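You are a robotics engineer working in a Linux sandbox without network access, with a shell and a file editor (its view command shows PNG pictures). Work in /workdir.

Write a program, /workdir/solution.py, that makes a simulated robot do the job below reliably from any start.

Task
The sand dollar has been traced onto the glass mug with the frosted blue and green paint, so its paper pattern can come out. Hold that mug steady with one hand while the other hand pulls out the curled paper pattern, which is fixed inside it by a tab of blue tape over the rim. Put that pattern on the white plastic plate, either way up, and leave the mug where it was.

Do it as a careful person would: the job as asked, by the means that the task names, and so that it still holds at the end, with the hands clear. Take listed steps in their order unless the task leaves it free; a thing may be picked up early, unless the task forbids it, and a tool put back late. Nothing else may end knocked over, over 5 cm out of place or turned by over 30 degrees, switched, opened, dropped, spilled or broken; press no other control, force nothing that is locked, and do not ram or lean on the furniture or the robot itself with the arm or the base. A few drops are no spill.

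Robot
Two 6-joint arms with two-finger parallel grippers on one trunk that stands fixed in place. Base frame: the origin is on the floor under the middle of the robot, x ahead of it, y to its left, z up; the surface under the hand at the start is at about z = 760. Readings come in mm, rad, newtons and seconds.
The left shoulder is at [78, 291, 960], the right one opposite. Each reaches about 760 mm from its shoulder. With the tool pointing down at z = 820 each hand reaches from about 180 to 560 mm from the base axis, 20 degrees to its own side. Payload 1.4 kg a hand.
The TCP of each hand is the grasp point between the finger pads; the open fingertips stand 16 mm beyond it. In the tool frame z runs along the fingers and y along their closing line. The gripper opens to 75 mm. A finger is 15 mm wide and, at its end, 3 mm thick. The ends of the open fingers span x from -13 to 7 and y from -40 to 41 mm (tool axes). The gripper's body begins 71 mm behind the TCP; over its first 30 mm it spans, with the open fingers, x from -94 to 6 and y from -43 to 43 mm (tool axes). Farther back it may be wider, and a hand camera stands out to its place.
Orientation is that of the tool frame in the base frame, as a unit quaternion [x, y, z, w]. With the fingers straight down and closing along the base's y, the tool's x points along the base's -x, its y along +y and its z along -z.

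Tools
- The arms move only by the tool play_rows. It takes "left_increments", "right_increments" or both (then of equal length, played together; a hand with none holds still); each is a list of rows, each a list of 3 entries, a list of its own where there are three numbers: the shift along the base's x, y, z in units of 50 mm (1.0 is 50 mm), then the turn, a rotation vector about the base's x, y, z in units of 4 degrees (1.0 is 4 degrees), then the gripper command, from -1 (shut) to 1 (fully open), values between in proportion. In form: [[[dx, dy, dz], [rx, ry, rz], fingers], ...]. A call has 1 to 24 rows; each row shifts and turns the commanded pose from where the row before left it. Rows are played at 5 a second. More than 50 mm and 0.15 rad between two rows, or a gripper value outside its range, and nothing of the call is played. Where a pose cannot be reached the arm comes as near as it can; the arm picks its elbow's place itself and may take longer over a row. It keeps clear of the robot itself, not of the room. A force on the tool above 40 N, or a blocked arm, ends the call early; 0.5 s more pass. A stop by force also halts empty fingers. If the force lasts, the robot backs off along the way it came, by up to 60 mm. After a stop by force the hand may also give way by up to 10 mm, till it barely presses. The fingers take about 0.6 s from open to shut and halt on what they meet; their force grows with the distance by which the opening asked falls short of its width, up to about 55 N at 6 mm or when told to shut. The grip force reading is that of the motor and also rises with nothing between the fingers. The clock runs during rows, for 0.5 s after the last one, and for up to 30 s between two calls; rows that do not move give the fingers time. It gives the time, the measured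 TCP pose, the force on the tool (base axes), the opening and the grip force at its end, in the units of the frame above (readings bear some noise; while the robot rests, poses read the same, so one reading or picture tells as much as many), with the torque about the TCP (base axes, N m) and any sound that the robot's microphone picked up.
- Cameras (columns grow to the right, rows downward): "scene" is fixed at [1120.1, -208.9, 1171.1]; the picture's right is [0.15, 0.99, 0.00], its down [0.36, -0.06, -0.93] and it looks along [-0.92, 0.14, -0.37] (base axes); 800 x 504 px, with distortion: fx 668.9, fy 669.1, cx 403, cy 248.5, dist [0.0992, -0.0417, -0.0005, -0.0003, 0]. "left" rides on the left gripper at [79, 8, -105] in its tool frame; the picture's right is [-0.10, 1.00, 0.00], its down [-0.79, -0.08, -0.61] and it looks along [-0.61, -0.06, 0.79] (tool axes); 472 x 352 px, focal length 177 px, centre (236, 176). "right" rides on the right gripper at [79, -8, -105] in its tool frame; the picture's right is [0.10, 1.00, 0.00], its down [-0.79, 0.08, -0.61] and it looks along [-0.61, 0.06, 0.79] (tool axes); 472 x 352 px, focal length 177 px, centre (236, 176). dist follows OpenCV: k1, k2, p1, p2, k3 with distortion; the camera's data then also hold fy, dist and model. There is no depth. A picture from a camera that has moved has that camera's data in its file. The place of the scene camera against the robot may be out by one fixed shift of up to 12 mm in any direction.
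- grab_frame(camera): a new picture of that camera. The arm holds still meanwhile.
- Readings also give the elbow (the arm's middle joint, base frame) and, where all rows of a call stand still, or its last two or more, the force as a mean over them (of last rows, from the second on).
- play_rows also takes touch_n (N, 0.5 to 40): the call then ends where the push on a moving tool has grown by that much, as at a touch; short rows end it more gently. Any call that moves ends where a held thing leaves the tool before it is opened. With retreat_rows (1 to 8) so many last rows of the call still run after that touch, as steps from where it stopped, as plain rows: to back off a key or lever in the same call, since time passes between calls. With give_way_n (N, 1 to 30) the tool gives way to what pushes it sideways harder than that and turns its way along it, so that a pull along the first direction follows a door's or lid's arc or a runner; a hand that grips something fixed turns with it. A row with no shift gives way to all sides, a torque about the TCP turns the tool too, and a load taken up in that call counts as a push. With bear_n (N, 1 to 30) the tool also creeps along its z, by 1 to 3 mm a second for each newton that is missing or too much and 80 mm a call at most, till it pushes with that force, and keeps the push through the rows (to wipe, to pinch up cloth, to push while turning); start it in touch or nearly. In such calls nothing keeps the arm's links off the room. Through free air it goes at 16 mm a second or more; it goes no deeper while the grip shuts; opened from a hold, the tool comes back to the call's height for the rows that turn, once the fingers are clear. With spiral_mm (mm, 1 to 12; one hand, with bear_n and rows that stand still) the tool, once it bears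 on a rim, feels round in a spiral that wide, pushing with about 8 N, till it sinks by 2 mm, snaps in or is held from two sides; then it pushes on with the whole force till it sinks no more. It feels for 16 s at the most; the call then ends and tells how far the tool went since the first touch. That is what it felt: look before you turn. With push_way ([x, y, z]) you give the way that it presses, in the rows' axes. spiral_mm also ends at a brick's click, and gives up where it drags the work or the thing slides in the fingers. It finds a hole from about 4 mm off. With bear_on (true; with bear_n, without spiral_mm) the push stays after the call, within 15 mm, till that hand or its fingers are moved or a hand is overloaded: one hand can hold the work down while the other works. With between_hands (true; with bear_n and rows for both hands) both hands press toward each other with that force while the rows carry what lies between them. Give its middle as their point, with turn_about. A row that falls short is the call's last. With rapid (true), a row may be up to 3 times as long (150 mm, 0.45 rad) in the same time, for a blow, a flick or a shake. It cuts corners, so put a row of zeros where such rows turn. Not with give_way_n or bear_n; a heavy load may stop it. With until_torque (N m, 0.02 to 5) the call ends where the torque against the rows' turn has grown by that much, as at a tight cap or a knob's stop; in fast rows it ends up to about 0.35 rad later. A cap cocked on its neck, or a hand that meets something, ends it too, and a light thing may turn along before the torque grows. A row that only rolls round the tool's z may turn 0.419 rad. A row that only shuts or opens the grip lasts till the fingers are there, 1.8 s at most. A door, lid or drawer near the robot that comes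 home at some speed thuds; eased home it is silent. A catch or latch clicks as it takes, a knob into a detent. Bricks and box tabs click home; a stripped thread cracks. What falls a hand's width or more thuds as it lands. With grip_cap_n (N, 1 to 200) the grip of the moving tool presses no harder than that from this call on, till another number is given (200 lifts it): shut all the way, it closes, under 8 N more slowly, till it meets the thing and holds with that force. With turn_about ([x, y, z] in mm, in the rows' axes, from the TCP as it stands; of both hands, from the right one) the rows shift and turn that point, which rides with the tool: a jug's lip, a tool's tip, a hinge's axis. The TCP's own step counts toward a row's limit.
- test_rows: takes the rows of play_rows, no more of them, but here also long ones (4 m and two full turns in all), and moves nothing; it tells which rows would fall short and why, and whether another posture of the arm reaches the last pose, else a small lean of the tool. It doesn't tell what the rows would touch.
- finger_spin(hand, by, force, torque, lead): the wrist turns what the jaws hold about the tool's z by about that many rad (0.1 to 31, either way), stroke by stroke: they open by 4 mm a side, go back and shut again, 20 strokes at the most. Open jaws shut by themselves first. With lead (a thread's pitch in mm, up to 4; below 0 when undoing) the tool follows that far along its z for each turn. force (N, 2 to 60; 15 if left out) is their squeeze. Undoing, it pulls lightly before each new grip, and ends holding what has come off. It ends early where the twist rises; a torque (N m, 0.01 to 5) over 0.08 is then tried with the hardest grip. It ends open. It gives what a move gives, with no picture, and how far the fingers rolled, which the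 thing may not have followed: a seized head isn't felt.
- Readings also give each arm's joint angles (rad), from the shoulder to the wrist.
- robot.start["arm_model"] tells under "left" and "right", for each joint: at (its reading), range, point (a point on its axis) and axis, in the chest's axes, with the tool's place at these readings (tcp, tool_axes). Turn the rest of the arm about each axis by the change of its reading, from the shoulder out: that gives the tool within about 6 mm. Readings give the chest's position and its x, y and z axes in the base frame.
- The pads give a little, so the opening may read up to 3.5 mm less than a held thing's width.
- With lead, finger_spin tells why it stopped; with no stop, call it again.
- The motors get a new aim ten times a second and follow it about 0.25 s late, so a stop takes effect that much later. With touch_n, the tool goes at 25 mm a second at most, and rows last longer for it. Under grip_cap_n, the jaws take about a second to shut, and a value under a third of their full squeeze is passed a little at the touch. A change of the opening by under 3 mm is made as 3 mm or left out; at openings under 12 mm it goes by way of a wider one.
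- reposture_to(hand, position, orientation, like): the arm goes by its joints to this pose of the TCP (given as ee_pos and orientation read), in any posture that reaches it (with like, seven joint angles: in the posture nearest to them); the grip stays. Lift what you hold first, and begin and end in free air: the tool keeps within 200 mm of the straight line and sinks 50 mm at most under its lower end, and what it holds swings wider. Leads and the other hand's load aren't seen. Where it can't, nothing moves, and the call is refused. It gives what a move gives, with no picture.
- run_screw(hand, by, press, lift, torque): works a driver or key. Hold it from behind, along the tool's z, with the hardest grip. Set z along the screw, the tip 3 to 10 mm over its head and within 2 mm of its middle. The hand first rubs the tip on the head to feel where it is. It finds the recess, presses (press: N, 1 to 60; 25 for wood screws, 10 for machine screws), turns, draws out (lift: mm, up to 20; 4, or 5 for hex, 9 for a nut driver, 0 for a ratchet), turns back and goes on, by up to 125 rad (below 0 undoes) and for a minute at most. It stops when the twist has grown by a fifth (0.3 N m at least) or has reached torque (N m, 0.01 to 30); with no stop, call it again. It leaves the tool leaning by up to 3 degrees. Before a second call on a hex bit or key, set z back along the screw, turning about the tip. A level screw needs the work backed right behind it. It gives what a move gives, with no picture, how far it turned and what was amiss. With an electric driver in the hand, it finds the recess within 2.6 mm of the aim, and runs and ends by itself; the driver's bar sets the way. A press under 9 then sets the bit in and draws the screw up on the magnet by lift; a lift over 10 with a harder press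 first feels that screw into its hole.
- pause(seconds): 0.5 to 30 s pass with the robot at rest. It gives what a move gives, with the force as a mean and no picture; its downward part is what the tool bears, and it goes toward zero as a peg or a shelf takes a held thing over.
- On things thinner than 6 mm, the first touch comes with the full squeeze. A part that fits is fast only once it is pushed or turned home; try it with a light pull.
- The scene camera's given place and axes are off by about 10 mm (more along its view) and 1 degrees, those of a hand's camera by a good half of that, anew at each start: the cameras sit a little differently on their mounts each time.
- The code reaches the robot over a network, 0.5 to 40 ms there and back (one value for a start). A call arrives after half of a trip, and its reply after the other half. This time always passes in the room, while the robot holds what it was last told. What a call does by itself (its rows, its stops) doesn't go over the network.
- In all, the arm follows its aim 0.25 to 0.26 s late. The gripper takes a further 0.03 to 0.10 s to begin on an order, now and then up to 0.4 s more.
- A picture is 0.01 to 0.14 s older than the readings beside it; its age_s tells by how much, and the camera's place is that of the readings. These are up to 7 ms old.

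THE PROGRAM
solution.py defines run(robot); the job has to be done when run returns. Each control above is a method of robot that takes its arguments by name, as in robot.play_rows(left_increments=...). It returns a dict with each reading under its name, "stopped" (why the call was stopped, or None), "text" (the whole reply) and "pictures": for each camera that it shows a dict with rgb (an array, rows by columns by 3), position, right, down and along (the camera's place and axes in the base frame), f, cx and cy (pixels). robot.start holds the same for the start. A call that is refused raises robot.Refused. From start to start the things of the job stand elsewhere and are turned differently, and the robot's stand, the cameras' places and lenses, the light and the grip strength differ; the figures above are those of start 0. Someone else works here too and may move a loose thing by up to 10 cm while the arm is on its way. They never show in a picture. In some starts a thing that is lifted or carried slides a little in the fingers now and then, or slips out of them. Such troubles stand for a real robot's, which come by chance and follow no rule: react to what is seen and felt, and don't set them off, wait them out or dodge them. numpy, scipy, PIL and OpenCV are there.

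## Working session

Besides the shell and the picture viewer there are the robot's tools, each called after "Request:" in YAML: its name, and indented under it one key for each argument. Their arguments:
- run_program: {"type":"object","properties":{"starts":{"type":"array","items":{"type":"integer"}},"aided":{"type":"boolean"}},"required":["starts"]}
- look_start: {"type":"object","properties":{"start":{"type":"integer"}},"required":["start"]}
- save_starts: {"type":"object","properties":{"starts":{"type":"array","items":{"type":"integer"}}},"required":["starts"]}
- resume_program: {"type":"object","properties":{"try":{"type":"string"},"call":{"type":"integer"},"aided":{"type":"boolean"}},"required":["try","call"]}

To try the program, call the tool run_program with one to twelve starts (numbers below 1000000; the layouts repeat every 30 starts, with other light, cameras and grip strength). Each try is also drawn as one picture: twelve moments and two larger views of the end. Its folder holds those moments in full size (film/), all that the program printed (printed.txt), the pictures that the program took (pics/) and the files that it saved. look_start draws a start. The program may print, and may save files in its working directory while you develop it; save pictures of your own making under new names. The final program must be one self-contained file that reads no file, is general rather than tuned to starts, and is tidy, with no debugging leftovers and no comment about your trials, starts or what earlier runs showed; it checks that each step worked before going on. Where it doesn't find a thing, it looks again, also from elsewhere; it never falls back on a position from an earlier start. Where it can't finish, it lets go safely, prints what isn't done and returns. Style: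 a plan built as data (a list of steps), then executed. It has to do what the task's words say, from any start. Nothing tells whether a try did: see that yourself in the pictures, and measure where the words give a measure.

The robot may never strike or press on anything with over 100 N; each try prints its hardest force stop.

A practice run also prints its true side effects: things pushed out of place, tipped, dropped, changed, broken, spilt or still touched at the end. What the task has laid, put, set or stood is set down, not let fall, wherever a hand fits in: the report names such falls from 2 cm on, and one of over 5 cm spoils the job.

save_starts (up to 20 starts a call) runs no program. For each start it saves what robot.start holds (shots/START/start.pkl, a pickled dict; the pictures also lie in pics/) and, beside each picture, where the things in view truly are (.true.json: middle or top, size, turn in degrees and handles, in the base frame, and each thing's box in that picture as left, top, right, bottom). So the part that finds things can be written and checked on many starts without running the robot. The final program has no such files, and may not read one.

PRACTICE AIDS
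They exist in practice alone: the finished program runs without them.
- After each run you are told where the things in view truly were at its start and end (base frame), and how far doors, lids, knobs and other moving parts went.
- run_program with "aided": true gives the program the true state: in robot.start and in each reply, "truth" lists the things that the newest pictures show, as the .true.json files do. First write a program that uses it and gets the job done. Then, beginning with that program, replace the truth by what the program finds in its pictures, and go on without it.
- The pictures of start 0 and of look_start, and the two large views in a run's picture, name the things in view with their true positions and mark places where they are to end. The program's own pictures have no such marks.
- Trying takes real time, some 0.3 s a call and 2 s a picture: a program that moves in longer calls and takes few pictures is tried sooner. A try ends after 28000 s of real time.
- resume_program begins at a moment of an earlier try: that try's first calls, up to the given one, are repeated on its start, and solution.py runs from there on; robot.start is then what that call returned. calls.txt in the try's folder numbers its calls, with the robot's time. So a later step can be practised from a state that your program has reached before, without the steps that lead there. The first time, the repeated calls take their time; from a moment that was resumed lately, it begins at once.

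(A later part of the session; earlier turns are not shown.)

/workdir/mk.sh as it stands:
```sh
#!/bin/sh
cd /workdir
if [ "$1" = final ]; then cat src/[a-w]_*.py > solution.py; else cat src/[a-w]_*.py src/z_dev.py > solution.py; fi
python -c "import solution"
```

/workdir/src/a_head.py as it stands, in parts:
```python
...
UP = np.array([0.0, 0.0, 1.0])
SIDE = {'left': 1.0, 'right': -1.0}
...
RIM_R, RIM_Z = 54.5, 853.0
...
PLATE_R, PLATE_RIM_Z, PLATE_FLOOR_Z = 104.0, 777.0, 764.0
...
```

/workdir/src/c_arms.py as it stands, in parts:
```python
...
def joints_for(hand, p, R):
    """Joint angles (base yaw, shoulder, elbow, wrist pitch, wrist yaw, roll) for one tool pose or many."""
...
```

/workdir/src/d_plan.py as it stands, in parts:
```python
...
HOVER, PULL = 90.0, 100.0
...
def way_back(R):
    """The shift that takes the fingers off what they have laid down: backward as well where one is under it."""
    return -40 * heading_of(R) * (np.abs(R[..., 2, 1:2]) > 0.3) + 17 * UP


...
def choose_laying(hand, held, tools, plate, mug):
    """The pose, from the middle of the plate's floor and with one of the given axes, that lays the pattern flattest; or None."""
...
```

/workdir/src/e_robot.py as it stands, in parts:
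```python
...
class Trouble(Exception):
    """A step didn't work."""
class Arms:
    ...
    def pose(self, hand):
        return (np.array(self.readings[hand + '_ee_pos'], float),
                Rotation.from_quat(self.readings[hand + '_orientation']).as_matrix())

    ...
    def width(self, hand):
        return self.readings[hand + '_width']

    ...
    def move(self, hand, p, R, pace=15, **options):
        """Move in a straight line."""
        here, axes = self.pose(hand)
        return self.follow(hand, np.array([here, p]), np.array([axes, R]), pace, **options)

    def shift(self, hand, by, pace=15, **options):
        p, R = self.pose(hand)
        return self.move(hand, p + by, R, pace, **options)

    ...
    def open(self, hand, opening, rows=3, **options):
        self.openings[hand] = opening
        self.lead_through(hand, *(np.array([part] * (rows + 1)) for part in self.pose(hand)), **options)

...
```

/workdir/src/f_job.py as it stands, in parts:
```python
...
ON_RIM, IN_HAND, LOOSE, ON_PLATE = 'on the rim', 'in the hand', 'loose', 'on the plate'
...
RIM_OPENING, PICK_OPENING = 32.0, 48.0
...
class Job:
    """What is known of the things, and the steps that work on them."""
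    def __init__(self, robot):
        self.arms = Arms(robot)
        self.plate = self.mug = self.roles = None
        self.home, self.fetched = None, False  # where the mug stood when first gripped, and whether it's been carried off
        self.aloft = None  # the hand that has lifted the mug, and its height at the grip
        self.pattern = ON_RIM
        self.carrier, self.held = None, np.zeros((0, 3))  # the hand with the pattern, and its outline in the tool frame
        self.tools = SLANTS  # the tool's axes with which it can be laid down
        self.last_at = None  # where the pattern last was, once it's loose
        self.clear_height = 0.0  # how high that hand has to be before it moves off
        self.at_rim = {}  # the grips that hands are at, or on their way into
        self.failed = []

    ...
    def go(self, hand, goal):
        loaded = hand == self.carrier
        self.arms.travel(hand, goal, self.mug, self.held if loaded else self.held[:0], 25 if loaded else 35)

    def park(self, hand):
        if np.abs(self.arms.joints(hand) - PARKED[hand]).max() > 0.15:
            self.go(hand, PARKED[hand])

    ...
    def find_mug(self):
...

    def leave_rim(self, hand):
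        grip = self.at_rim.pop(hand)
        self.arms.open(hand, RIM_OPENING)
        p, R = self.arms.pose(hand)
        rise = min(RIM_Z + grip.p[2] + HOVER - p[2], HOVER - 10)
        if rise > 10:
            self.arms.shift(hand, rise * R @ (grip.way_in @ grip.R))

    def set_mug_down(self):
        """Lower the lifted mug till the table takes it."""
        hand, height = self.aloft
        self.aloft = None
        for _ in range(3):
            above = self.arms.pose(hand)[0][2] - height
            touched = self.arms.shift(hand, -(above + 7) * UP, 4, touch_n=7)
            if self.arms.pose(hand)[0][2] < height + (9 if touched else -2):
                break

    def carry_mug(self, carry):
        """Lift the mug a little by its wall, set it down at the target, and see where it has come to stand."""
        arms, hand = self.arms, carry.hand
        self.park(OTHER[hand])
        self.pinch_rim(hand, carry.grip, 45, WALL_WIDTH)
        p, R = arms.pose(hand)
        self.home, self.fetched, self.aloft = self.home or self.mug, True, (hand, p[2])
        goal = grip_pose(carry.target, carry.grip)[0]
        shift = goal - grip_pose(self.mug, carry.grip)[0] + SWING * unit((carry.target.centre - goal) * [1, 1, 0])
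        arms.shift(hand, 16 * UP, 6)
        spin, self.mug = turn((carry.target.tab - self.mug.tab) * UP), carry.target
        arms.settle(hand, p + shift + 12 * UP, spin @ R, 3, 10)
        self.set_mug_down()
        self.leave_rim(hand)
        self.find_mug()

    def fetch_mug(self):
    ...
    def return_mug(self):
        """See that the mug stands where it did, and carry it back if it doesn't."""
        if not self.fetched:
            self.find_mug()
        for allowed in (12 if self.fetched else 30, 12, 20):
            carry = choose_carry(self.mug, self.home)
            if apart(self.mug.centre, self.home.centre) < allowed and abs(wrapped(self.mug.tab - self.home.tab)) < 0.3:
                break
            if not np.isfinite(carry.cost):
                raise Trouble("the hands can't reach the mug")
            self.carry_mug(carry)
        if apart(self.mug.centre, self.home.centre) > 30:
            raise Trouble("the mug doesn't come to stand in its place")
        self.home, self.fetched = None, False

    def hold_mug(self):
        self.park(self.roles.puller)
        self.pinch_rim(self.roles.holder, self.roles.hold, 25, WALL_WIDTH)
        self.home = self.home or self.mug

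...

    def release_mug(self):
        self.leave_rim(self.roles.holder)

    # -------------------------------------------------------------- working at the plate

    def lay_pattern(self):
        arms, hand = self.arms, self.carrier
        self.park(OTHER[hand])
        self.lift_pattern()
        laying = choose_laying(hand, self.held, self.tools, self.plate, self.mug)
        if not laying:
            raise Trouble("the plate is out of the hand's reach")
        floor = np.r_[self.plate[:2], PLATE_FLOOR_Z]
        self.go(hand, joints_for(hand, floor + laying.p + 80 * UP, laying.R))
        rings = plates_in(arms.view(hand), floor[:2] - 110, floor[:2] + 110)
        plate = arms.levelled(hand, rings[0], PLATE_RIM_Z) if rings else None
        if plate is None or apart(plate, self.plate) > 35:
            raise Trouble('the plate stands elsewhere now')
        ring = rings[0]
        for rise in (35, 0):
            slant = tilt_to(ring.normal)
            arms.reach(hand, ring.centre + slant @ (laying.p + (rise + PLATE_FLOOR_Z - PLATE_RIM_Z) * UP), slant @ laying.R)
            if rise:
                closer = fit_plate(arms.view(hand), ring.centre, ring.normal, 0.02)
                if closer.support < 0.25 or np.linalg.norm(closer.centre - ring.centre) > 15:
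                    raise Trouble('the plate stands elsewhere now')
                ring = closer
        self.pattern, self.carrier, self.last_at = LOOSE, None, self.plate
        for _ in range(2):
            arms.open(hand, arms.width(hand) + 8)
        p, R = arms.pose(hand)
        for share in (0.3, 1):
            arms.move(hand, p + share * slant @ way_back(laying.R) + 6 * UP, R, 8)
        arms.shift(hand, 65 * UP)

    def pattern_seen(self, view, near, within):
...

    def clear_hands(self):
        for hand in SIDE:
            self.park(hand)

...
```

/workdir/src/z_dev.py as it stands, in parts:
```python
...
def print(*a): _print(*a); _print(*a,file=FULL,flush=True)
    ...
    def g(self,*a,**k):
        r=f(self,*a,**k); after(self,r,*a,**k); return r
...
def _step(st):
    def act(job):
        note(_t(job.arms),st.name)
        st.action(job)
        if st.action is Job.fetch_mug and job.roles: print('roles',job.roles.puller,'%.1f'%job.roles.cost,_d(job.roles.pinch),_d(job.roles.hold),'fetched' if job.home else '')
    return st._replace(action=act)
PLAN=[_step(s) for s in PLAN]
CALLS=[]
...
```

```bash
cd /workdir; cat src/b_vision.py
```

```text
# ------------------------------------------------------------------ seeing

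# A finger's outline as its camera sees it, in the tool frame, with y counted from the pad.
FINGER_OUTER = np.array([[6, 2.59, 14], [6, 3.17, 11], [6, 3.88, 7], [6, 4.61, 3], [6, 5.33, -1], [6, 6.22, -6],
                         [6, 7.53, -12], [6, 10.83, -20], [6, 14.21, -28], [6, 17.6, -36], [6, 20.98, -44]])
FINGER_INNER = np.array([[-4.84, 0, 15], [-8.13, 0, 12], [-11.65, 0, 8], [-16.01, 0, 3], [-21.12, 0.19, -3],
                         [-27.0, 0.5, -10], [-33.68, 0.88, -18], [-40.49, 1.28, -26]])
FINGER_TIP = np.array([[5.5, 1.5, 16], [4, 2, 8]])

Ring = namedtuple('Ring', 'centre normal support')
Mug = namedtuple('Mug', 'centre normal tab')
Lying = namedtuple('Lying', 'disc tab')


def nominal_mount(hand):
    """The hand camera's place and axes in the tool frame, as built."""
    s = SIDE[hand]
    axes = np.array([[-0.0975 * s, 0.9952, 0], [-0.7868, -0.0769 * s, -0.6123], [-0.6094, -0.06 * s, 0.7906]]).T
    return np.array([79.0, 8 * s, -105.0]), Rotation.from_matrix(axes).as_matrix()


def sample(image, uv, order=1):
    return map_coordinates(image, [uv[..., 1], uv[..., 0]], order=order, mode='nearest')


def blur(image, sigma):
    return cv2.GaussianBlur(image, (0, 0), sigma)


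class View:
    """A hand camera's picture, with the camera's place and axes (columns: right, down, along) in some frame."""

    def __init__(self, picture, place, axes):
        self.rgb = picture['rgb'].astype(np.float32)
        self.grey = self.rgb.mean(2)
        self.place, self.axes = place, axes
        self.f, self.middle = picture['f'], np.array([picture['cx'], picture['cy']]) - 0.5
        self.free = np.ones(self.grey.shape, np.float32)
        red, green, blue = cv2.split(blur(self.rgb, 0.6))
        self.blue = (((blue - red) / (blue + red + 12) > 0.24) & (blue > 1.18 * green + 2)).astype(np.float32)

    def project(self, points, shift=0.0, tilt=np.eye(3)):
        seen = (points - self.place - shift) @ tilt @ self.axes
        return seen[..., :2] / np.maximum(seen[..., 2:], 1.0) * self.f + self.middle

    def on_plane(self, uv, point, normal=UP):
        xy = (uv - self.middle) / self.f
        rays = np.concatenate([xy, np.ones_like(xy[..., :1])], -1) @ self.axes.T
        return self.place + rays * (((point - self.place) @ normal) / (rays @ normal))[..., None]

    def shows(self, uv):
        return map_coordinates(self.free, [uv[..., 1], uv[..., 0]], order=0, cval=0.0) > 0.5

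    def scale_at(self, point):
        return self.f / np.linalg.norm(point - self.place)

    def dark_lines(self, scale):
        """How much darker than its surroundings each pixel of a line as thin as the rim is."""
        smooth, size = blur(self.grey, 0.7), int(6 * scale) * 2 + 3
        ground = cv2.morphologyEx(smooth, cv2.MORPH_CLOSE, cv2.getStructuringElement(cv2.MORPH_ELLIPSE, (size, size)))
        return (ground - smooth) / (ground + 25)

    def plan_view(self, image, low, high, z, step):
        """An image redrawn from above on a level plane: the grid's places, its values, and where they are seen."""
        x, y = np.meshgrid(np.arange(low[0], high[0], step), np.arange(low[1], high[1], step))
        places = np.stack([x, y, np.full_like(x, z)], -1)
        uv = self.project(places)
        return places, sample(image, uv), self.shows(uv).astype(np.float32)


def on_finger(points, side, width):
    return (points + [0, width / 2, 0]) * [1, side, 1]


def calibrate_mount(view, width):
    """The camera's true place and axes in the tool frame, from the fingers' outline, and the share of it that fits."""
    edges = [on_finger(part, side, width) for side in (-1, 1) for part in (FINGER_OUTER, FINGER_INNER)]
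    tips = [on_finger(FINGER_TIP, side, width) for side in (-1, 1)]
    points = np.vstack(edges + [tip[:1] for tip in tips])
    outward = [unit(np.gradient(view.project(edge), axis=0))[:, ::-1] * [way, -way] for edge, way in zip(edges, (-1, 1, 1, -1))]
    outward = np.vstack(outward + [unit(-np.diff(view.project(tip), axis=0)) for tip in tips])
    level = np.log(blur(view.grey, 1.2) + 20)
    steps = np.arange(-18, 18.1, 1.3)
    shifts = np.stack(np.meshgrid(steps, steps, steps), -1).reshape(-1, 1, 3)
    uv = view.project(points, shifts)
    contrast = np.minimum(sample(level, uv + 2 * outward) - sample(level, uv - 1.5 * outward), 0.8).mean(1)
    x = np.r_[shifts[contrast.argmax(), 0], 0, 0, 0]
    spread = np.array([5, 5, 6, 0.005, 0.005, 0.005])
    for reach in (3.5, 2.5, 2.0):
        lines = view.project(points, x[:3], turn(x[3:]))[:, None] + np.arange(-reach, reach, 0.1)[:, None] * outward[:, None]
        slope = np.gradient(sample(blur(view.grey, 0.6), lines, 3), 0.1, axis=1)
        found, strong = lines[np.arange(len(lines)), slope.argmax(1)], slope.max(1) > 8
        fit = least_squares(
            lambda v: np.r_[dot(view.project(points, v[:3], turn(v[3:])) - found, outward) * strong / 0.25, v / spread],
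            x, loss='cauchy', f_scale=1.5, x_scale=spread)
        x = fit.x
    return view.place + x[:3], turn(x[3:]) @ view.axes, np.mean(strong & (np.abs(fit.fun[:len(points)]) < 2.5))


def clear_of_hand(view, width):
    """Where the hand's own fingers and body leave the picture free; the view is given in the tool frame."""
    covered = np.zeros(view.grey.shape, np.uint8)
    finger = np.vstack([FINGER_TIP[:1], FINGER_OUTER, [[6, 27, -70], [6, 0, -70], [-94, 0, -64]], FINGER_INNER[::-1]])
    for side in (-1, 1):
        cv2.fillPoly(covered, [np.round(view.project(on_finger(finger, side, width))).astype(np.int32)], 1)
    half = max(width / 2 + 28, 45)
    body = np.array([[x, y, z] for x in (-94, 6) for y in (-half, half) for z in (-62, -130)], float)
    cv2.fillConvexPoly(covered, cv2.convexHull(np.round(view.project(body)).astype(np.int32)), 1)
    return 1.0 - cv2.dilate(covered, np.ones((5, 5), np.uint8)).astype(np.float32)


def ring_votes(places, seen, evidence, radii, step, most):
    """The likeliest middles (place, radius, score) of level rings, given the evidence for a ring's piece by direction."""
    angles = np.arange(40) * 2 * math.pi / 40
    pieces = [(evidence(math.cos(a), math.sin(a)) * seen).astype(np.float32) for a in angles]
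    scores = np.zeros((len(radii),) + seen.shape, np.float32)
    for score, radius in zip(scores, radii):
        for angle, piece in zip(angles, pieces):
            move = np.array([[1, 0, -radius / step * math.cos(angle)], [0, 1, -radius / step * math.sin(angle)]])
            score += cv2.warpAffine(piece, move, seen.shape[::-1]) / len(angles)
    best, found = scores.max(0), []
    for _ in range(most):
        row, column = np.unravel_index(best.argmax(), best.shape)
        found.append((places[row, column], radii[scores[:, row, column].argmax()], float(best[row, column])))
        cv2.circle(best, (int(column), int(row)), int(14 / step), -1.0, -1)
    return found


def fit_ring(view, centre, radius, normal, evidence, floor, reaches, slack, noise):
    """Fit a ring of known size to the strongest evidence along lines across it."""
    scale = max(view.scale_at(centre), 0.8)
    near_tape = cv2.dilate(view.blue, np.ones((5, 5), np.uint8))
    x = np.r_[centre, 0, 0]

    def drawn(v):
        return view.project(circle(v[:3], radius, turn([v[3], v[4], 0]) @ normal, 120))

    for reach in reaches:
        uv = drawn(x)
        across = unit(np.roll(uv, -1, 0) - np.roll(uv, 1, 0))[:, ::-1] * [1, -1]
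        across *= np.sign(dot(across, uv - uv.mean(0)))[:, None]
        s = np.arange(-reach, reach, 0.1) * scale
        strength = evidence(uv[:, None] + s[:, None] * across[:, None], 0.1 * scale)
        best, peak = strength.argmax(1), strength.max(1)
        weight = np.maximum(strength - 0.6 * peak[:, None], 0) * (np.abs(s - s[best, None]) < 2.5 * scale)
        found = uv + across * (dot(weight, s) / (weight.sum(1) + 1e-9))[:, None]
        use = (peak > floor) & (best > 0) & (best < len(s) - 1) & view.shows(found) & (sample(near_tape, found) < 0.1)
        fit = least_squares(lambda v: np.r_[dot(drawn(v) - found, across) * use / noise, v[3:] / slack, (v[:3] - centre) / 40],
                            x, loss='cauchy', f_scale=4 if reach > 4.5 else 1.5, x_scale=[1, 1, 1, 0.02, 0.02])
        x = fit.x
    return Ring(x[:3], turn([x[3], x[4], 0]) @ normal, float(np.mean(use & (np.abs(fit.fun[:120]) < 2.5))))


def fit_rim(view, centre, normal=UP, slack=0.06):
    scale = view.scale_at(centre)
    dark = blur(view.dark_lines(scale), max(0.5, 0.5 * scale))
    return fit_ring(view, centre, RIM_R, normal, lambda lines, _: sample(dark, lines, 3), 0.08, (6, 4, 3, 2.5), slack, 0.3)


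def line_finder(level, sigma, full):
    """A function that tells how clearly each pixel lies on a dark line across a direction, given by cosine and sine."""
    gy, gx = np.gradient(blur(level, sigma))
    (gxy, gxx), gyy = np.gradient(gx), np.gradient(gy, axis=0)

    def dark_line(c, s):
        across = gxx * c * c + 2 * gxy * c * s + gyy * s * s
        return np.clip((across - np.abs(gxx + gyy - across)) * sigma ** 2 - 0.4 * sigma * np.abs(gx * c + gy * s), 0, full) / full

    return dark_line


def rim_near(view, pivot, mug):
    """The rim that fits best near where it's expected, given that the hand's reading is off by a tilt about a pivot."""
    scale = view.scale_at(mug.centre)
    dark_line = line_finder(np.log(blur(view.grey, 0.5) + 20), max(0.8, 0.8 * scale), 0.04)
    grow = np.ones((2 * round(1.2 * scale) + 1,) * 2, np.uint8)
    lines = np.array([cv2.dilate((dark_line(math.cos(a), math.sin(a)) * view.free).astype(np.float32), grow)
                      for a in np.arange(8) * math.pi / 8])
    tape = blur(view.blue, 2 * scale)

    def expected(normal):
        return pivot + tilt_to(normal) @ tilt_to(mug.normal).T @ (mug.centre - pivot)

    def likelihood(centre, normal):
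        off, tab = centre - expected(normal), centre + tilt_to(normal) @ (TAB_R * bearing(mug.tab) - 3 * UP)
        return 0.12 * sample(tape, view.project(tab)) - dot(off, off) / 4000 - 4 * np.sum((normal - mug.normal) ** 2)

    steps = np.arange(-18, 19, 3.0)
    shifts = np.stack(np.meshgrid(steps, steps, steps), -1).reshape(-1, 3)
    guesses = []
    for tilt in itertools.product(np.radians([-6, -3, 0, 3, 6]), repeat=2):
        normal = turn([*tilt, 0]) @ mug.normal
        centres = expected(normal) + shifts
        uv = view.project(centres[:, None] + circle(np.zeros(3), RIM_R, normal, 48))
        along = np.gradient(uv[len(uv) // 2], axis=0)
        way = np.round(np.arctan2(along[:, 0], -along[:, 1]) * 8 / math.pi).astype(int) % 8
        column, row = np.clip(np.round(uv), 0, np.subtract(view.grey.shape[::-1], 1)).astype(int).transpose(2, 0, 1)
        score = lines[way, row, column].mean(1) + likelihood(centres, normal)
        guesses += [(score[k], centres[k], normal) for k in np.argsort(-score)[:2]]
    rings = [fit_rim(view, centre, normal, 0.04) for _, centre, normal in sorted(guesses, key=lambda guess: -guess[0])[:14]]
    return max(rings, key=lambda ring: ring.support + likelihood(ring.centre[None], ring.normal)[0])


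def rims_in(view, low, high):
    """The rings of the mug's size and height that a picture shows within a rectangle of the table, the best first."""
    level = np.log(blur(view.grey, 0.5) + 20)
    places, flat, seen = view.plan_view(level, np.subtract(low, 70), np.add(high, 70), RIM_Z, 2.0)
    rings = []
    for place, radius, _ in ring_votes(places, seen, line_finder(flat, 1.3, 0.025), np.arange(46, 65, 2.0), 2.0, 4):
        ring = fit_rim(view, view.place + (place - view.place) * RIM_R / radius)
        if ring.support > 0.25 and ring.normal[2] > math.cos(0.2):
            rings.append(ring)
    return sorted(rings, key=lambda ring: -ring.support)


def tab_on(view, ring):
    """The bearing of the tab of blue tape on a rim, or None."""
    count = 720
    tape = blur(view.blue, 0.8) * view.free

    def tape_at(radius, height):
        return sample(tape, view.project(circle(ring.centre + height * ring.normal, radius, ring.normal, count)))

    cover = tape_at(55.5, 1.5) > 0.3
    beside = (tape_at(70, 10) + tape_at(45, 16)) / 2
    first = int(np.argmin(cover))
    change = np.diff(np.r_[np.roll(cover, -first), False].astype(int))
    tabs = []
    for a, b in zip(np.nonzero(change > 0)[0] + 1 + first, np.nonzero(change < 0)[0] + 1 + first):
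        length = (b - a) * 2 * math.pi / count * TAB_R
        if 18 < length < 46:
            tabs.append((abs(length - 28) / 10 + beside[np.arange(a, b) % count].mean() * 3, (a + b - 1) * math.pi / count))
    return min(tabs)[1] if tabs else None


def coolness(view):
    """How much bluer than the table each pixel is; the white plate is a little so, in light and shade alike."""
    level = np.log(blur(view.rgb, 1.0) + 10)
    tint = level[..., 2] - level[..., :2].mean(2)
    return np.clip(tint - np.median(tint[view.free > 0]), -0.05, 0.08)


def fit_plate(view, centre, normal=UP, slack=0.06):
    cool = blur(coolness(view), 0.8)
    return fit_ring(view, centre, PLATE_R, normal, lambda lines, step: -np.gradient(sample(cool, lines, 3), step, axis=1),
                    0.004, (8, 5, 3, 3), slack, 0.5)


def plates_in(view, low, high):
    """The discs of the plate's size that a picture shows within a rectangle of the table, the best first."""
    places, flat, seen = view.plan_view(coolness(view), np.subtract(low, 130), np.add(high, 130), PLATE_RIM_Z, 3.0)
    gy, gx = np.gradient(blur(flat, 1.5))

    def cool_inside(c, s):
        return np.clip(-(gx * c + gy * s) - np.abs(gy * c - gx * s), 0, 0.005) / 0.005

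    rings = []
    for place, radius, _ in ring_votes(places, seen, cool_inside, np.arange(86, 128, 3.0), 3.0, 2):
        ring = fit_plate(view, view.place + (place - view.place) * PLATE_R / radius)
        if ring.support > 0.35 and ring.normal[2] > math.cos(0.2):
            rings.append(ring)
    return sorted(rings, key=lambda ring: -ring.support)


def tape_near(view, place):
    """The middle of the blue tape that lies near a place and at its height, or None."""
    places, blue, seen = view.plan_view(view.blue, place[:2] - 30, place[:2] + 30, place[2], 1.0)
    tape = (blue * seen > 0.5) & (np.linalg.norm(places - place, axis=-1) < 30)
    return places[tape].mean(0) if tape.sum() > 150 else None


def patterns_in(view, low, high):
    """The places within a rectangle of the table where a black disc lies with a blue tab beside it."""
    step = 1.5
    places, grey, seen = view.plan_view(view.grey, np.subtract(low, 60), np.add(high, 60), LYING_Z, step)
    blue = (sample(view.blue, view.project(places)) > 0.5) & (seen > 0)
    ground = cv2.morphologyEx(blur(grey, 2), cv2.MORPH_CLOSE, np.ones((51, 51), np.uint8))
    dark = (grey < 0.55 * ground) & (seen > 0) & (cv2.dilate(blue.astype(np.uint8), np.ones((5, 5), np.uint8)) == 0)

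    def patches(mask, least, most):
        brush = cv2.getStructuringElement(cv2.MORPH_ELLIPSE, (7, 7))
        mask = cv2.morphologyEx(cv2.morphologyEx(mask.astype(np.uint8), cv2.MORPH_CLOSE, brush), cv2.MORPH_OPEN, brush)
        count, labels, stats, _ = cv2.connectedComponentsWithStats(mask)
        return [places[labels == k].mean(0) for k in range(1, count) if least < stats[k, cv2.CC_STAT_AREA] * step ** 2 < most]

    pairs = [Lying(disc, tab) for disc in patches(dark, 750, 2800) for tab in patches(blue, 220, 1500)]
    return sorted((pair for pair in pairs if 26 < apart(*pair) < 58), key=lambda pair: abs(apart(*pair) - 41))
```

```bash
cd /workdir; cat src/c_arms.py src/d_plan.py; ls; ls runs 2>/dev/null | tail -5
```

```text
# ------------------------------------------------------------------ the arms' geometry

UPPER_ARM, FOREARM, FOREARM_SKEW = 264.0, math.hypot(245, 60), math.atan2(60, 245)
WRIST_LINK, TOOL_LENGTH, TOOL_OFFSET = 74.0, 166.3, 44.0
JOINT_LOW = np.array([-1.9, -0.9, 0.45, -1.45, -1.40, -1.97])
JOINT_HIGH = np.array([1.9, 1.9, 2.75, 1.44, 1.40, 1.97])
PARKED = {hand: np.array([0.6 * s, 0.05, 1.5, 1.35, 0.0, 0.0]) for hand, s in SIDE.items()}

# Balls (x, y, z, radius in the tool frame) that cover fingers, gripper, wrist and camera.
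HAND_BALLS = np.array(
    [[x, s * y, z, r] for s in (-1, 1) for x, y, z, r in (
        (0, 14, 9, 8), (-7, 15, -10, 13), (-6, 21, -36, 15), (-30, 19, -34, 15),
        (-10, 27, -66, 20), (-44, 27, -66, 20), (-78, 27, -66, 20))]
    + [[-44, 0, z, 33] for z in (-100, -135, -170)]
    + [[-84, 0, -95, 20], [0, 0, -72, 14], [10, 0, -117, 11], [45, 0, -117, 11], [88, 0, -115, 23]], float)
BALL_RADII = np.r_[HAND_BALLS[:, 3], 42, 38, 48, 60, 40, 36, 36, 36, 36]


def base_of(hand):
    return np.array([60.0, 300.0 * SIDE[hand], 960.0])


def joints_for(hand, p, R):
    """Joint angles (base yaw, shoulder, elbow, wrist pitch, wrist yaw, roll) for one tool pose or many."""
    wrist = p - TOOL_OFFSET * R[..., 0] - TOOL_LENGTH * R[..., 2] - base_of(hand)
    yaw = np.arctan2(wrist[..., 1], wrist[..., 0])
    out = np.stack([np.cos(yaw), np.sin(yaw), 0 * yaw], -1)
    z = R[..., 2]
    pitch = np.arctan2(dot(z, out), z[..., 2]) % (2 * math.pi)
    swing = np.arcsin(np.clip(dot(z, np.cross(UP, out)), -1, 1))
    rest = np.cos(pitch)[..., None] * out - np.sin(pitch)[..., None] * UP
    roll = np.arctan2(dot(np.cross(rest, R[..., 0]), z), dot(rest, R[..., 0]))
    r = dot(wrist, out) - WRIST_LINK * np.sin(pitch) - 20
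    h = wrist[..., 2] - WRIST_LINK * np.cos(pitch)
    bend = np.arccos(np.clip((r * r + h * h - UPPER_ARM ** 2 - FOREARM ** 2) / (2 * UPPER_ARM * FOREARM), -1, 1))
    shoulder = np.arctan2(r, h) - np.arctan2(FOREARM * np.sin(bend), UPPER_ARM + FOREARM * np.cos(bend))
    elbow = bend + FOREARM_SKEW
    return np.stack([yaw, shoulder, elbow, pitch - shoulder - elbow, swing, roll], -1)


def joint_room(q):
    """How far the nearest joint stays from the limit that the plans keep to."""
    return np.minimum(q - JOINT_LOW, JOINT_HIGH - q).min(-1)


def spare_reach(q):
    """How much farther the elbow can still stretch the arm."""
    return UPPER_ARM + FOREARM - np.sqrt(UPPER_ARM ** 2 + FOREARM ** 2 + 2 * UPPER_ARM * FOREARM * np.cos(q[..., 2] - FOREARM_SKEW))


def arm_at(hand, q):
    """The tool's place and axes, and the centres of the balls that cover the arm, for one row of joint angles or many."""
    yaw, shoulder, elbow, wrist_pitch, swing, roll = (q[..., k, None] for k in range(6))
    out = np.concatenate([np.cos(yaw), np.sin(yaw), 0 * yaw], -1)

    def pitched(angle):
        return np.sin(angle) * out + np.cos(angle) * UP

    pitch = shoulder + elbow + wrist_pitch
    at_shoulder = base_of(hand) + 20 * out
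    at_elbow = at_shoulder + UPPER_ARM * pitched(shoulder)
    at_pitch = at_elbow + FOREARM * pitched(shoulder + elbow - FOREARM_SKEW)
    at_wrist = at_pitch + WRIST_LINK * pitched(pitch)
    rest = pitched(pitch + math.pi / 2)
    z = np.cos(swing) * pitched(pitch) + np.sin(swing) * np.cross(UP, out)
    x = np.cos(roll) * rest + np.sin(roll) * np.cross(z, rest)
    R = np.stack([x, np.cross(z, x), z], -1)
    p = at_wrist + TOOL_OFFSET * x + TOOL_LENGTH * z
    heel = at_elbow + 60 * pitched(shoulder + elbow - math.pi / 2)
    links = [at_wrist - 55 * rest, (at_wrist + at_pitch) / 2, at_pitch, at_elbow, (at_shoulder + at_elbow) / 2]
    links += [heel + t * (at_pitch - heel) for t in (0.2, 0.4, 0.6, 0.8)]
    hand_balls = p[..., None, :] + HAND_BALLS[:, :3] @ np.swapaxes(R, -1, -2)
    return p, R, np.concatenate([hand_balls, np.stack(links, -2)], -2)


def arm_gap(a, b, radii=BALL_RADII):
    """The least gap between some balls and those of an arm."""
    squares = dot(a, a)[..., :, None] + dot(b, b)[..., None, :] - 2 * a @ np.swapaxes(b, -1, -2)
    return (np.sqrt(np.maximum(squares, 0)) - radii[:, None] - BALL_RADII).min((-1, -2))


def drum_gap(balls, centre, radius, top, radii=BALL_RADII):
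    """The least gap between balls and an upright drum that stands on the table."""
    aside = np.linalg.norm(balls[..., :2] - centre[:2], axis=-1) - radius
    above = balls[..., 2] - top
    outside = np.hypot(np.maximum(aside, 0), np.maximum(above, 0)) + np.minimum(np.maximum(aside, above), 0)
    return (outside - radii).min(-1)


def mug_gap(balls, mug, radii=BALL_RADII):
    handle = mug.centre + 76 * bearing(mug.tab + HANDLE_FROM_TAB)
    return np.minimum(drum_gap(balls, mug.centre, 60, RIM_Z + 5, radii), drum_gap(balls, handle, 22, RIM_Z - 7, radii))


def plate_gap(balls, floor):
    """The least gap between an arm's balls and the plate's floor and brim."""
    aside = np.maximum(np.abs(np.linalg.norm(balls[..., :2] - floor[:2], axis=-1) - PLATE_R + 13) - 13, 0)
    brim = np.hypot(aside, np.maximum(balls[..., 2] - PLATE_RIM_Z - 2, 0))
    return (np.minimum(brim, balls[..., 2] - floor[2]) - BALL_RADII).min(-1)


def table_gap(balls, radii=BALL_RADII):
    return (balls[..., 2] - radii).min(-1) - TABLE_Z


def trunk_gap(balls):
    """The least gap between the balls of hand and wrist and the bench that carries the arms."""
    count = len(HAND_BALLS) + 3
    beyond = np.maximum(np.abs(balls[..., :count, :] - [30, 0, 750]) - [125, 390, 250], 0)
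    return (np.linalg.norm(beyond, axis=-1) - BALL_RADII[:count]).min(-1)


def find_route(hand, start, goal, gaps, margins, widening):
    """The corners of a short way through joint space along which each of the gaps keeps its margin, or None.

    Where an end lies closer to something than its margin, the gap has to widen from there by so many mm a rad."""
    ends = np.array([start, goal])
    at_ends = gaps(ends) - 3

    def allowed(q):
        needs = (at_ends + widening * np.abs(q[:, None] - ends).max(-1, keepdims=True)).min(1)
        return (gaps(q) >= np.minimum(needs, margins)).all(1)

    def clear(a, b):
        return allowed(np.linspace(a, b, 4 + int(np.abs(b - a).max() / 0.04))).all()

    if clear(start, goal):
        return ends
    random = np.random.default_rng(0)
    scatter = random.normal(size=(500, 6)) * random.uniform(0.05, 0.6, (500, 1))
    vias = [start + random.uniform(0, 1, (500, 1)) * (goal - start) + scatter]
    for p, R in zip(*arm_at(hand, ends)[:2]):
        vias.append(joints_for(hand, p + random.normal(size=(120, 3)) * 90, np.array([R] * 120)))
    vias = np.clip(np.concatenate(vias), JOINT_LOW, JOINT_HIGH)
    vias = vias[allowed(vias)]
    from_start, to_goal = [], []
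    for via in vias[np.argsort(np.linalg.norm(vias[:, None] - ends, axis=-1).sum(1))]:
        first, second = clear(start, via), clear(via, goal)
        if first and second:
            return np.array([start, via, goal])
        from_start += [via] * int(first)
        to_goal += [via] * int(second)
    pairs = ((a, b) for a in from_start[::len(from_start) // 20 + 1] for b in to_goal[::len(to_goal) // 20 + 1])
    return next((np.array([start, a, b, goal]) for a, b in pairs if clear(a, b)), None)


# ------------------------------------------------------------------ choosing the grips

TAB_DEPTH, HOLD_DEPTH = 11.0, 18.0
HOVER, PULL = 90.0, 100.0
FINGER_EDGE = np.array([[6, 0, 16], [-5, 0, 15.5], [-12, 0, 8], [-21, 0, -3], [-34, 0, -18], [6, 0, -40]], float)

# A grip on the rim gives the tool's place and axes in the mug's frame, whose x points from the rim's middle to the tab.
Grip = namedtuple('Grip', 'p R way_in depth strain')
Roles = namedtuple('Roles', 'cost holder hold puller pinch')
Laying = namedtuple('Laying', 'cost p R')
Carry = namedtuple('Carry', 'cost hand grip target')


def rim_grip(angle, way, lean, radius, depth, easy_lean):
    """The grip whose jaws straddle the rim at an angle from the tab, leaning along the rim; angles in degrees."""
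    outward = bearing(math.radians(angle))
    y = way * outward
    R = turn(-math.radians(lean) * y) @ np.c_[np.cross(y, -UP), y, -UP]
    edge = FINGER_EDGE @ R.T
    edge = np.concatenate([np.linspace(a, b, 20) for a, b in zip(edge, np.roll(edge, -1, 0))])
    height = 1 - depth - edge[:, 2].min()
    along = np.cross(UP, y)
    sunk = edge[edge[:, 2] + height <= 1] @ along
    strain = (max(lean - easy_lean, 0) / 22) ** 2 + (min(lean, 0) / 15) ** 2
    pad_middle = (sunk.min() + sunk.max()) / 2 - min(3.3 * math.sin(math.radians(lean)), 2.5)
    p = radius * outward + height * UP - pad_middle * along
    return Grip(p, R, UP + along * np.clip((lean - 25) / 55, 0, 1), depth, strain)


def tipped(grip, angle):
    """A grip tipped sideways, one finger higher than the other, by an angle in degrees."""
    tilt = turn([0, math.radians(angle), 0])
    return Grip(tilt @ grip.p + abs(angle) / 6 * UP, tilt @ grip.R, tilt @ grip.way_in, grip.depth, grip.strain + abs(angle) / 5)


def pattern_outline():
    """Points along the paper's edges and at the tab, in the mug's frame."""
    corners = np.array([[42, -11], [59, -53], [-3, -70], [-21, -28]], float)
    edges = np.concatenate([np.linspace(a, b, 3, endpoint=False) for a, b in zip(corners, np.roll(corners, -1, 0))])
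    paper = [51 * bearing(math.radians(angle)) + height * UP for angle, height in edges]
    return np.array(paper + [[TAB_R, -13, 3], [TAB_R, 13, 3]])


def slanting_tool(heading, pitch, way, roll):
    """Tool axes with one finger above the other; angles in degrees."""
    z = math.cos(math.radians(pitch)) * bearing(math.radians(heading)) - math.sin(math.radians(pitch)) * UP
    x = way * unit(np.cross(UP, z))
    return np.c_[x, np.cross(z, x), z] @ turn(math.radians(roll) * UP)


PINCHES = [rim_grip(0, way, lean, TAB_R, TAB_DEPTH, 12) for way in (-1, 1) for lean in range(-12, 55, 6)]
HOLDS = [rim_grip(angle, way, lean, RIM_R, HOLD_DEPTH, 22)
         for angle in range(95, 231, 15) for way in (-1, 1) for lean in range(-10, 63, 8)]
PICKS = [tipped(rim_grip(0, way, lean, 0, LYING_Z - TABLE_Z, 10), angle)
         for way in (-1, 1) for lean in range(-20, 41, 10) for angle in (-12, 0, 12)]
PATTERN = pattern_outline()
SLANTS = np.array([slanting_tool(*angles) for angles in itertools.product(
    range(-120, 121, 15), (28, 33, 39, 46, 54), (-1, 1), (-15, 0, 15))])


def mug_frame(mug):
    return tilt_to(mug.normal) @ turn(mug.tab * UP)


def grip_pose(mug, grip, rise=0.0):
    return mug.centre + mug_frame(mug) @ (grip.p + rise * grip.way_in), mug_frame(mug) @ grip.R


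def grip_options(hand, mug, grips, pull=0.0):
    """For each grip: its strain, endless if it's out of reach on the way in or in a pull up, and the arm's balls there."""
    frame = mug_frame(mug)
    p = np.array([grip.p + np.r_[np.outer([0, HOVER / 2, HOVER], grip.way_in), np.outer([pull / 2, pull], UP)] for grip in grips])
    q = joints_for(hand, mug.centre + p @ frame.T, frame @ np.array([grip.R for grip in grips])[:, None])
    balls = arm_at(hand, q)[2]
    room = joint_room(q).min(1)
    usable = (room > 0) & (trunk_gap(balls).min(1) > 15) & (table_gap(balls).min(1) > 25)
    strain = np.maximum(0.1 - room, 0) * 8 + (np.maximum(42 - spare_reach(q[:, 0]), 0) / 14) ** 2
    return np.where(usable, strain + [grip.strain for grip in grips], np.inf), balls


def way_back(R):
    """The shift that takes the fingers off what they have laid down: backward as well where one is under it."""
    return -40 * heading_of(R) * (np.abs(R[..., 2, 1:2]) > 0.3) + 17 * UP


def heading_of(R):
    return unit(R[..., 2] * [1, 1, 0] + [1e-6, 0, 0])


def choose_laying(hand, held, tools, plate, mug):
    """The pose, from the middle of the plate's floor and with one of the given axes, that lays the pattern flattest; or None."""
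    floor = np.r_[plate[:2], PLATE_FLOOR_Z]
    off_centre = np.repeat([0.0, -18.0, 14.0], len(tools))
    R = np.concatenate([tools] * 3)
    points = held @ np.swapaxes(R, 1, 2)
    p = np.c_[-points[..., :2].mean(1), 3 - points[..., 2].min(1)] + off_centre[:, None] * heading_of(R)
    way = np.stack([p, p + way_back(R) / 2, p + way_back(R), p + way_back(R) + 65 * UP, p + 85 * UP], 1)
    q = joints_for(hand, floor + way, R[:, None])
    room = joint_room(q).min(1)
    if not (room > 0).any():
        return None
    off_centre, R, points, p, q, room = (values[room > 0] for values in (off_centre, R, points, p, q, room))
    balls = arm_at(hand, q)[2]
    other = arm_at(OTHER[hand], PARKED[OTHER[hand]])[2]
    clear = np.min([mug_gap(balls, mug), trunk_gap(balls), arm_gap(balls, other) - 10], (0, 2))
    lift = np.maximum(7 - plate_gap(balls, floor).min(1), 0)
    p[:, 2] += lift
    cost = (points[..., 2].mean(1) + p[:, 2] + lift / 2) / 4 + np.maximum(0.15 - room, 0) * 12 + np.maximum(45 - clear, 0) / 12
    cost += np.abs(off_centre) / 25 - 0.3 * R[:, 0, 2] + np.where((clear > 18) & (lift < 12), 0, np.inf)
    k = cost.argmin()
    return Laying(cost[k], p[k], R[k]) if np.isfinite(cost[k]) else None


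def choose_roles(mug, plate, failed=()):
    """Which hand holds, which pulls, and where each grips; None if the hands can't do it where the mug stands.

    Grips like those that have failed, given as (hand, grip), are taken less gladly."""

    def options(hand, grips, pull):
        strain, balls = grip_options(hand, mug, grips, pull)
        for tried in (grip for who, grip in failed if who == hand):
            strain += [2.0 * (apart(grip.p, tried.p) < 20 and np.abs(grip.R - tried.R).max() < 0.2) for grip in grips]
        return strain, balls

    choices = []
    for puller in SIDE:
        holder = OTHER[puller]
        pinch_strain, pinch_balls = options(puller, PINCHES, PULL)
        hold_strain, hold_balls = options(holder, HOLDS, 0)
        i, j = np.nonzero(np.isfinite(pinch_strain[:, None] + hold_strain))
        gap = arm_gap(pinch_balls[i], hold_balls[j, :1]).min(1)
        cost = pinch_strain[i] + hold_strain[j] + (np.maximum(45 - gap, 0) / 15) ** 2 + np.where(gap < 18, np.inf, 0)
        if np.isfinite(cost).any():
            k = cost.argmin()
            pinch = PINCHES[i[k]]
            laying = choose_laying(puller, (PATTERN - pinch.p) @ pinch.R, SLANTS, plate, mug)
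            if laying:
                choices.append(Roles(cost[k] + laying.cost / 2, holder, HOLDS[j[k]], puller, pinch))
    return min(choices, key=lambda roles: roles.cost, default=None)


def choose_carry(mug, target):
    """The hand and the grip that take the mug to a target most easily; the cost is endless if none can."""
    halfway = Mug((mug.centre + target.centre) / 2, UP, mug.tab + wrapped(target.tab - mug.tab) / 2)
    carries = []
    for hand in SIDE:
        strain = np.max([grip_options(hand, place, HOLDS)[0] for place in (mug, halfway, target)], 0)
        carries.append(Carry(strain.min(), hand, HOLDS[strain.argmin()], target))
    return min(carries, key=lambda carry: carry.cost)


def choose_fetch(mug, plate):
    """The carry with the least shift and turn that brings the mug well within reach of both hands; or None."""
    inward = unit(np.array([380.0, 40.0, mug.centre[2]]) - mug.centre)
    shifts = [np.zeros(3)] + [d * turn(a * UP) @ inward for d in (35, 70, 110, 160, 220, 290) for a in (-0.6, 0, 0.6)]
    moves = [(np.linalg.norm(shift) / 60 + abs(spin) / 30, shift, math.radians(spin))
             for shift in shifts for spin in (0, -20, 20, -40, 40, -65, 65, -90, 90, -120, 120)]
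    best = None
    for effort, shift, spin in sorted(moves, key=lambda move: move[0])[1:]:
        if best and effort + 6 > best.cost:
            break
        from_plate = [apart(place, plate) for place in np.linspace(mug.centre, mug.centre + shift, 12)]
        if mug.centre[0] + shift[0] < min(345, mug.centre[0]) or min(from_plate) < min(200, from_plate[0]):
            continue
        carry = choose_carry(mug, Mug(mug.centre + shift, UP, mug.tab + spin))
        roles = np.isfinite(carry.cost) and choose_roles(carry.target, plate)
        if roles and (best is None or effort + carry.cost + roles.cost < best.cost):
            best = carry._replace(cost=effort + carry.cost + roles.cost)
    return best


def tab_spot(lying):
    """The place and bearing at which the jaws close on the sides of a lying pattern's tab, given as for a rim."""
    outward = unit(lying.tab - lying.disc)
    return Mug(lying.tab + 4 * outward, UP, math.atan2(outward[0], -outward[1]))


def flat_load(lying, p, R):
    """A lying pattern's outline in the frame of a tool that takes it, and the tool's axes that keep it level."""
    outline = circle(lying.disc - (LYING_Z - TABLE_Z) * UP, 34, count=8)
    return (outline - p) @ R, turn(np.outer(np.radians(range(0, 360, 15)), UP)) @ R


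def choose_pick(lying, plate, mug):
    """The hand and the grip that take a lying pattern to the plate, clear of mug and plate; or None."""
    picks = []
    for hand, grip in itertools.product(SIDE, PICKS):
        p, R = grip_pose(tab_spot(lying), grip)
        q = joints_for(hand, p + np.outer([0, 45, HOVER], grip.way_in), np.array([R] * 3))
        balls = arm_at(hand, q)[2]
        clear = min(mug_gap(balls, mug).min(), drum_gap(balls, plate, PLATE_R, PLATE_RIM_Z).min() + 12, trunk_gap(balls).min())
        if clear > 0 and joint_room(q).min() > 0.03 and choose_laying(hand, *flat_load(lying, p, R), plate, mug):
            picks.append((grip.strain + max(30 - clear, 0) / 8 + apart(p, base_of(hand)) / 200, hand, grip))
    return min(picks, key=lambda pick: pick[0])[1:] if picks else None


def lookout(hand, target, distance):
    """Joint angles from which a hand's camera has a place in the free part of its picture; or None."""
    heading = unit((target - base_of(hand)) * [1, 1, 0])
    across = np.cross(UP, heading)
    place, axes = nominal_mount(hand)
    for lean in (0, 12, 24, 36, 48, -12, -24):
        R = turn(-math.radians(lean) * across) @ np.c_[-heading, across, -UP]
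        p = target - R @ (place + distance * axes @ unit(np.array([0, -0.38, 1])))
        q = joints_for(hand, p, R)
        if joint_room(q) > 0.03 and trunk_gap(arm_at(hand, q)[2]) > 25 and p[2] > RIM_Z + 60:
            return q
    return None
mk.sh
pics
runs
shots
solution.py
src
start0
tmp
021_start22
021_start24
021_start28
021_start4
021_start8
```

```bash
cd /workdir; cp -r src tmp/src_backup_a; python - <<'EOF'
import re
s=open('src/f_job.py').read()

s=s.replace('''    def leave_rim(self, hand):
        grip = self.at_rim.pop(hand)
        self.arms.open(hand, RIM_OPENING)
        p, R = self.arms.pose(hand)
        rise = min(RIM_Z + grip.p[2] + HOVER - p[2], HOVER - 10)
        if rise > 10:
            self.arms.shift(hand, rise * R @ (grip.way_in @ grip.R))
''','''    def release_mug(self):
        """Open the hands that are at the rim, and take them out the way they came."""
        for hand, grip in reversed(list(self.at_rim.items())):
            self.arms.open(hand, RIM_OPENING)
            p, R = self.arms.pose(hand)
            rise = min(RIM_Z + grip.p[2] + HOVER - p[2], HOVER - 10)
            if rise > 10:
                self.arms.shift(hand, rise * R @ (grip.way_in @ grip.R))
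            del self.at_rim[hand]
''')
s=s.replace('''        hand, height = self.aloft
        self.aloft = None
        for _ in range(3):
            above = self.arms.pose(hand)[0][2] - height
            touched = self.arms.shift(hand, -(above + 7) * UP, 4, touch_n=7)
            if self.arms.pose(hand)[0][2] < height + (9 if touched else -2):
                break
''','''        (hand, height), self.aloft = self.aloft, None
        for _ in range(3):
            above = self.arms.pose(hand)[0][2] - height
            touched = self.arms.shift(hand, -(above + 7) * UP, 4, touch_n=7)
            if self.arms.pose(hand)[0][2] < height + (9 if touched else -2):
                break
''')
s=s.replace('''        self.set_mug_down()
        self.leave_rim(hand)
        self.find_mug()
''','''        self.set_mug_down()
        self.release_mug()
        self.find_mug()
''')
s=s.replace('''    def release_mug(self):
        self.leave_rim(self.roles.holder)

''','')
s=s.replace('''        self.pattern, self.carrier, self.last_at = LOOSE, None, self.plate
        for _ in range(2):
            arms.open(hand, arms.width(hand) + 8)
        p, R = arms.pose(hand)
        for share in (0.3, 1):
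            arms.move(hand, p + share * slant @ way_back(laying.R) + 6 * UP, R, 8)
        arms.shift(hand, 65 * UP)
''','''        self.release_pattern(slant @ way_back(laying.R))

    def release_pattern(self, back):
        """Open the fingers a little and draw them off the pattern."""
        arms, hand = self.arms, self.carrier
        self.pattern, self.carrier, self.last_at = LOOSE, None, arms.pose(hand)[0]
        for _ in range(2):
            arms.open(hand, arms.width(hand) + 8)
        p, R = arms.pose(hand)
        for share in (0.3, 1):
            arms.move(hand, p + share * back + 6 * UP, R, 8)
        arms.shift(hand, 65 * UP)

    def put_pattern_aside(self):
        """Lay a pattern that can't be brought onto the plate as near to it as the hand gets."""
        hand, floor = self.carrier, np.r_[self.plate[:2], PLATE_FLOOR_Z]
        for spot in np.linspace(floor, [330, 150 * SIDE[hand], PLATE_FLOOR_Z], 5):
            laying = choose_laying(hand, self.held, self.tools, spot, self.mug)
            if laying:
                self.go(hand, joints_for(hand, spot + laying.p + 80 * UP, laying.R))
                self.arms.shift(hand, -75 * UP, touch_n=10)
                self.release_pattern(way_back(laying.R))
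                return
        raise Trouble('there is no place for it')
''')
i=s.index('    def clear_hands(self):')
s=s[:i]+'''    # -------------------------------------------------------------- backing off

    def take_stock(self):
        """After a trouble: note the grip that failed, and whether the pattern is still held."""
        self.failed += list(self.at_rim.items())[-1:]
        if self.carrier and self.arms.width(self.carrier) < 4:
            self.pattern, self.carrier, self.last_at = LOOSE, None, self.arms.pose(self.carrier)[0]

    def low_hands(self):
        return [hand for hand in SIDE if self.arms.pose(hand)[0][2] < RIM_Z + 20]

    def raise_hands(self):
        for hand in self.low_hands():
            self.arms.shift(hand, (RIM_Z + 30 - self.arms.pose(hand)[0][2]) * UP)

    def clear_hands(self):
        for hand in SIDE:
            self.park(hand)


# ------------------------------------------------------------------ the plan

Step = namedtuple('Step', 'name action needed', defaults=[lambda job: True])
Stage = namedtuple('Stage', 'aim attempts steps')

# What a trouble may have left to be done before anything else.
BACK_OFF = [
    Step('set the mug down', Job.set_mug_down, lambda job: job.aloft),
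    Step('let go of the mug', Job.release_mug, lambda job: job.at_rim),
    Step('raise the hands', Job.raise_hands, Job.low_hands),
]

PLAN = [
    Stage('the pattern is to lie on the plate', 6, [
        Step('find the plate', Job.find_plate),
        Step('find the mug', Job.find_mug),
        Step('have the mug within reach of both hands', Job.fetch_mug, lambda job: job.pattern == ON_RIM),
        Step('hold the mug', Job.hold_mug, lambda job: job.pattern == ON_RIM),
        Step('pull the pattern out', Job.pull_pattern, lambda job: job.pattern == ON_RIM),
        Step('let go of the mug', Job.release_mug, lambda job: job.at_rim),
        Step('pick the fallen pattern up', Job.pick_pattern_up, lambda job: job.pattern == LOOSE),
        Step('lay the pattern on the plate', Job.lay_pattern, lambda job: job.pattern == IN_HAND),
        Step('see that the pattern lies on the plate', Job.check_pattern),
    ]),
    Stage('the hands are to be empty', 2, [
        Step('put the pattern aside', Job.put_pattern_aside, lambda job: job.pattern == IN_HAND),
    ]),
    Stage('the mug is to stand where it was', 3, [
        Step('see where the mug stands', Job.find_mug, lambda job: job.home),
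        Step('carry the mug back', Job.return_mug, lambda job: job.home),
    ]),
    Stage('the hands are to be clear', 3, [
        Step('park the arms', Job.clear_hands),
    ]),
]


def work_through(job, stage):
    """Take a stage's steps in order; after a trouble, back off and begin again. Tells whether they all worked."""
    for _ in range(stage.attempts):
        try:
            for step in BACK_OFF + stage.steps:
                if step.needed(job):
                    step.action(job)
            return True
        except (Trouble, ValueError, IndexError) as trouble:
            print(f"Couldn't {step.name}: {trouble}.")
            job.take_stock()
    return False


def run(robot):
    job = Job(robot)
    undone = [stage.aim for stage in PLAN if not work_through(job, stage)]
    print(f"Not done: {'; '.join(undone)}." if undone else 'Done.')
'''
s=s.replace('''        """See that the mug stands where it did, and carry it back if it doesn't."""
        if not self.fetched:
            self.find_mug()
''','''        """Carry the mug back if it doesn't stand where it did."""
''')
s=s.replace('''        self.home, self.fetched = None, False

    def hold_mug''','''
    def hold_mug''')
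open('src/f_job.py','w').write(s)
d=open('src/z_dev.py').read()
d=d.replace("PLAN=[_step(s) for s in PLAN]","PLAN=[g._replace(steps=[_step(s) for s in g.steps]) for g in PLAN]; BACK_OFF=[_step(s) for s in BACK_OFF]")
d=d.replace("        st.action(job)\n","        try: st.action(job)\n        except Trouble: raise\n        except Exception:\n            import traceback; print(traceback.format_exc()); raise\n")
open('src/z_dev.py','w').write(d)
EOF
./mk.sh; sed -n '/def return_mug/,/def hold_mug/p' src/f_job.py
```

```text
    def return_mug(self):
        """Carry the mug back if it doesn't stand where it did."""
        for allowed in (12 if self.fetched else 30, 12, 20):
            carry = choose_carry(self.mug, self.home)
            if apart(self.mug.centre, self.home.centre) < allowed and abs(wrapped(self.mug.tab - self.home.tab)) < 0.3:
                break
            if not np.isfinite(carry.cost):
                raise Trouble("the hands can't reach the mug")
            self.carry_mug(carry)
        if apart(self.mug.centre, self.home.centre) > 30:
            raise Trouble("the mug doesn't come to stand in its place")

    def hold_mug(self):
```

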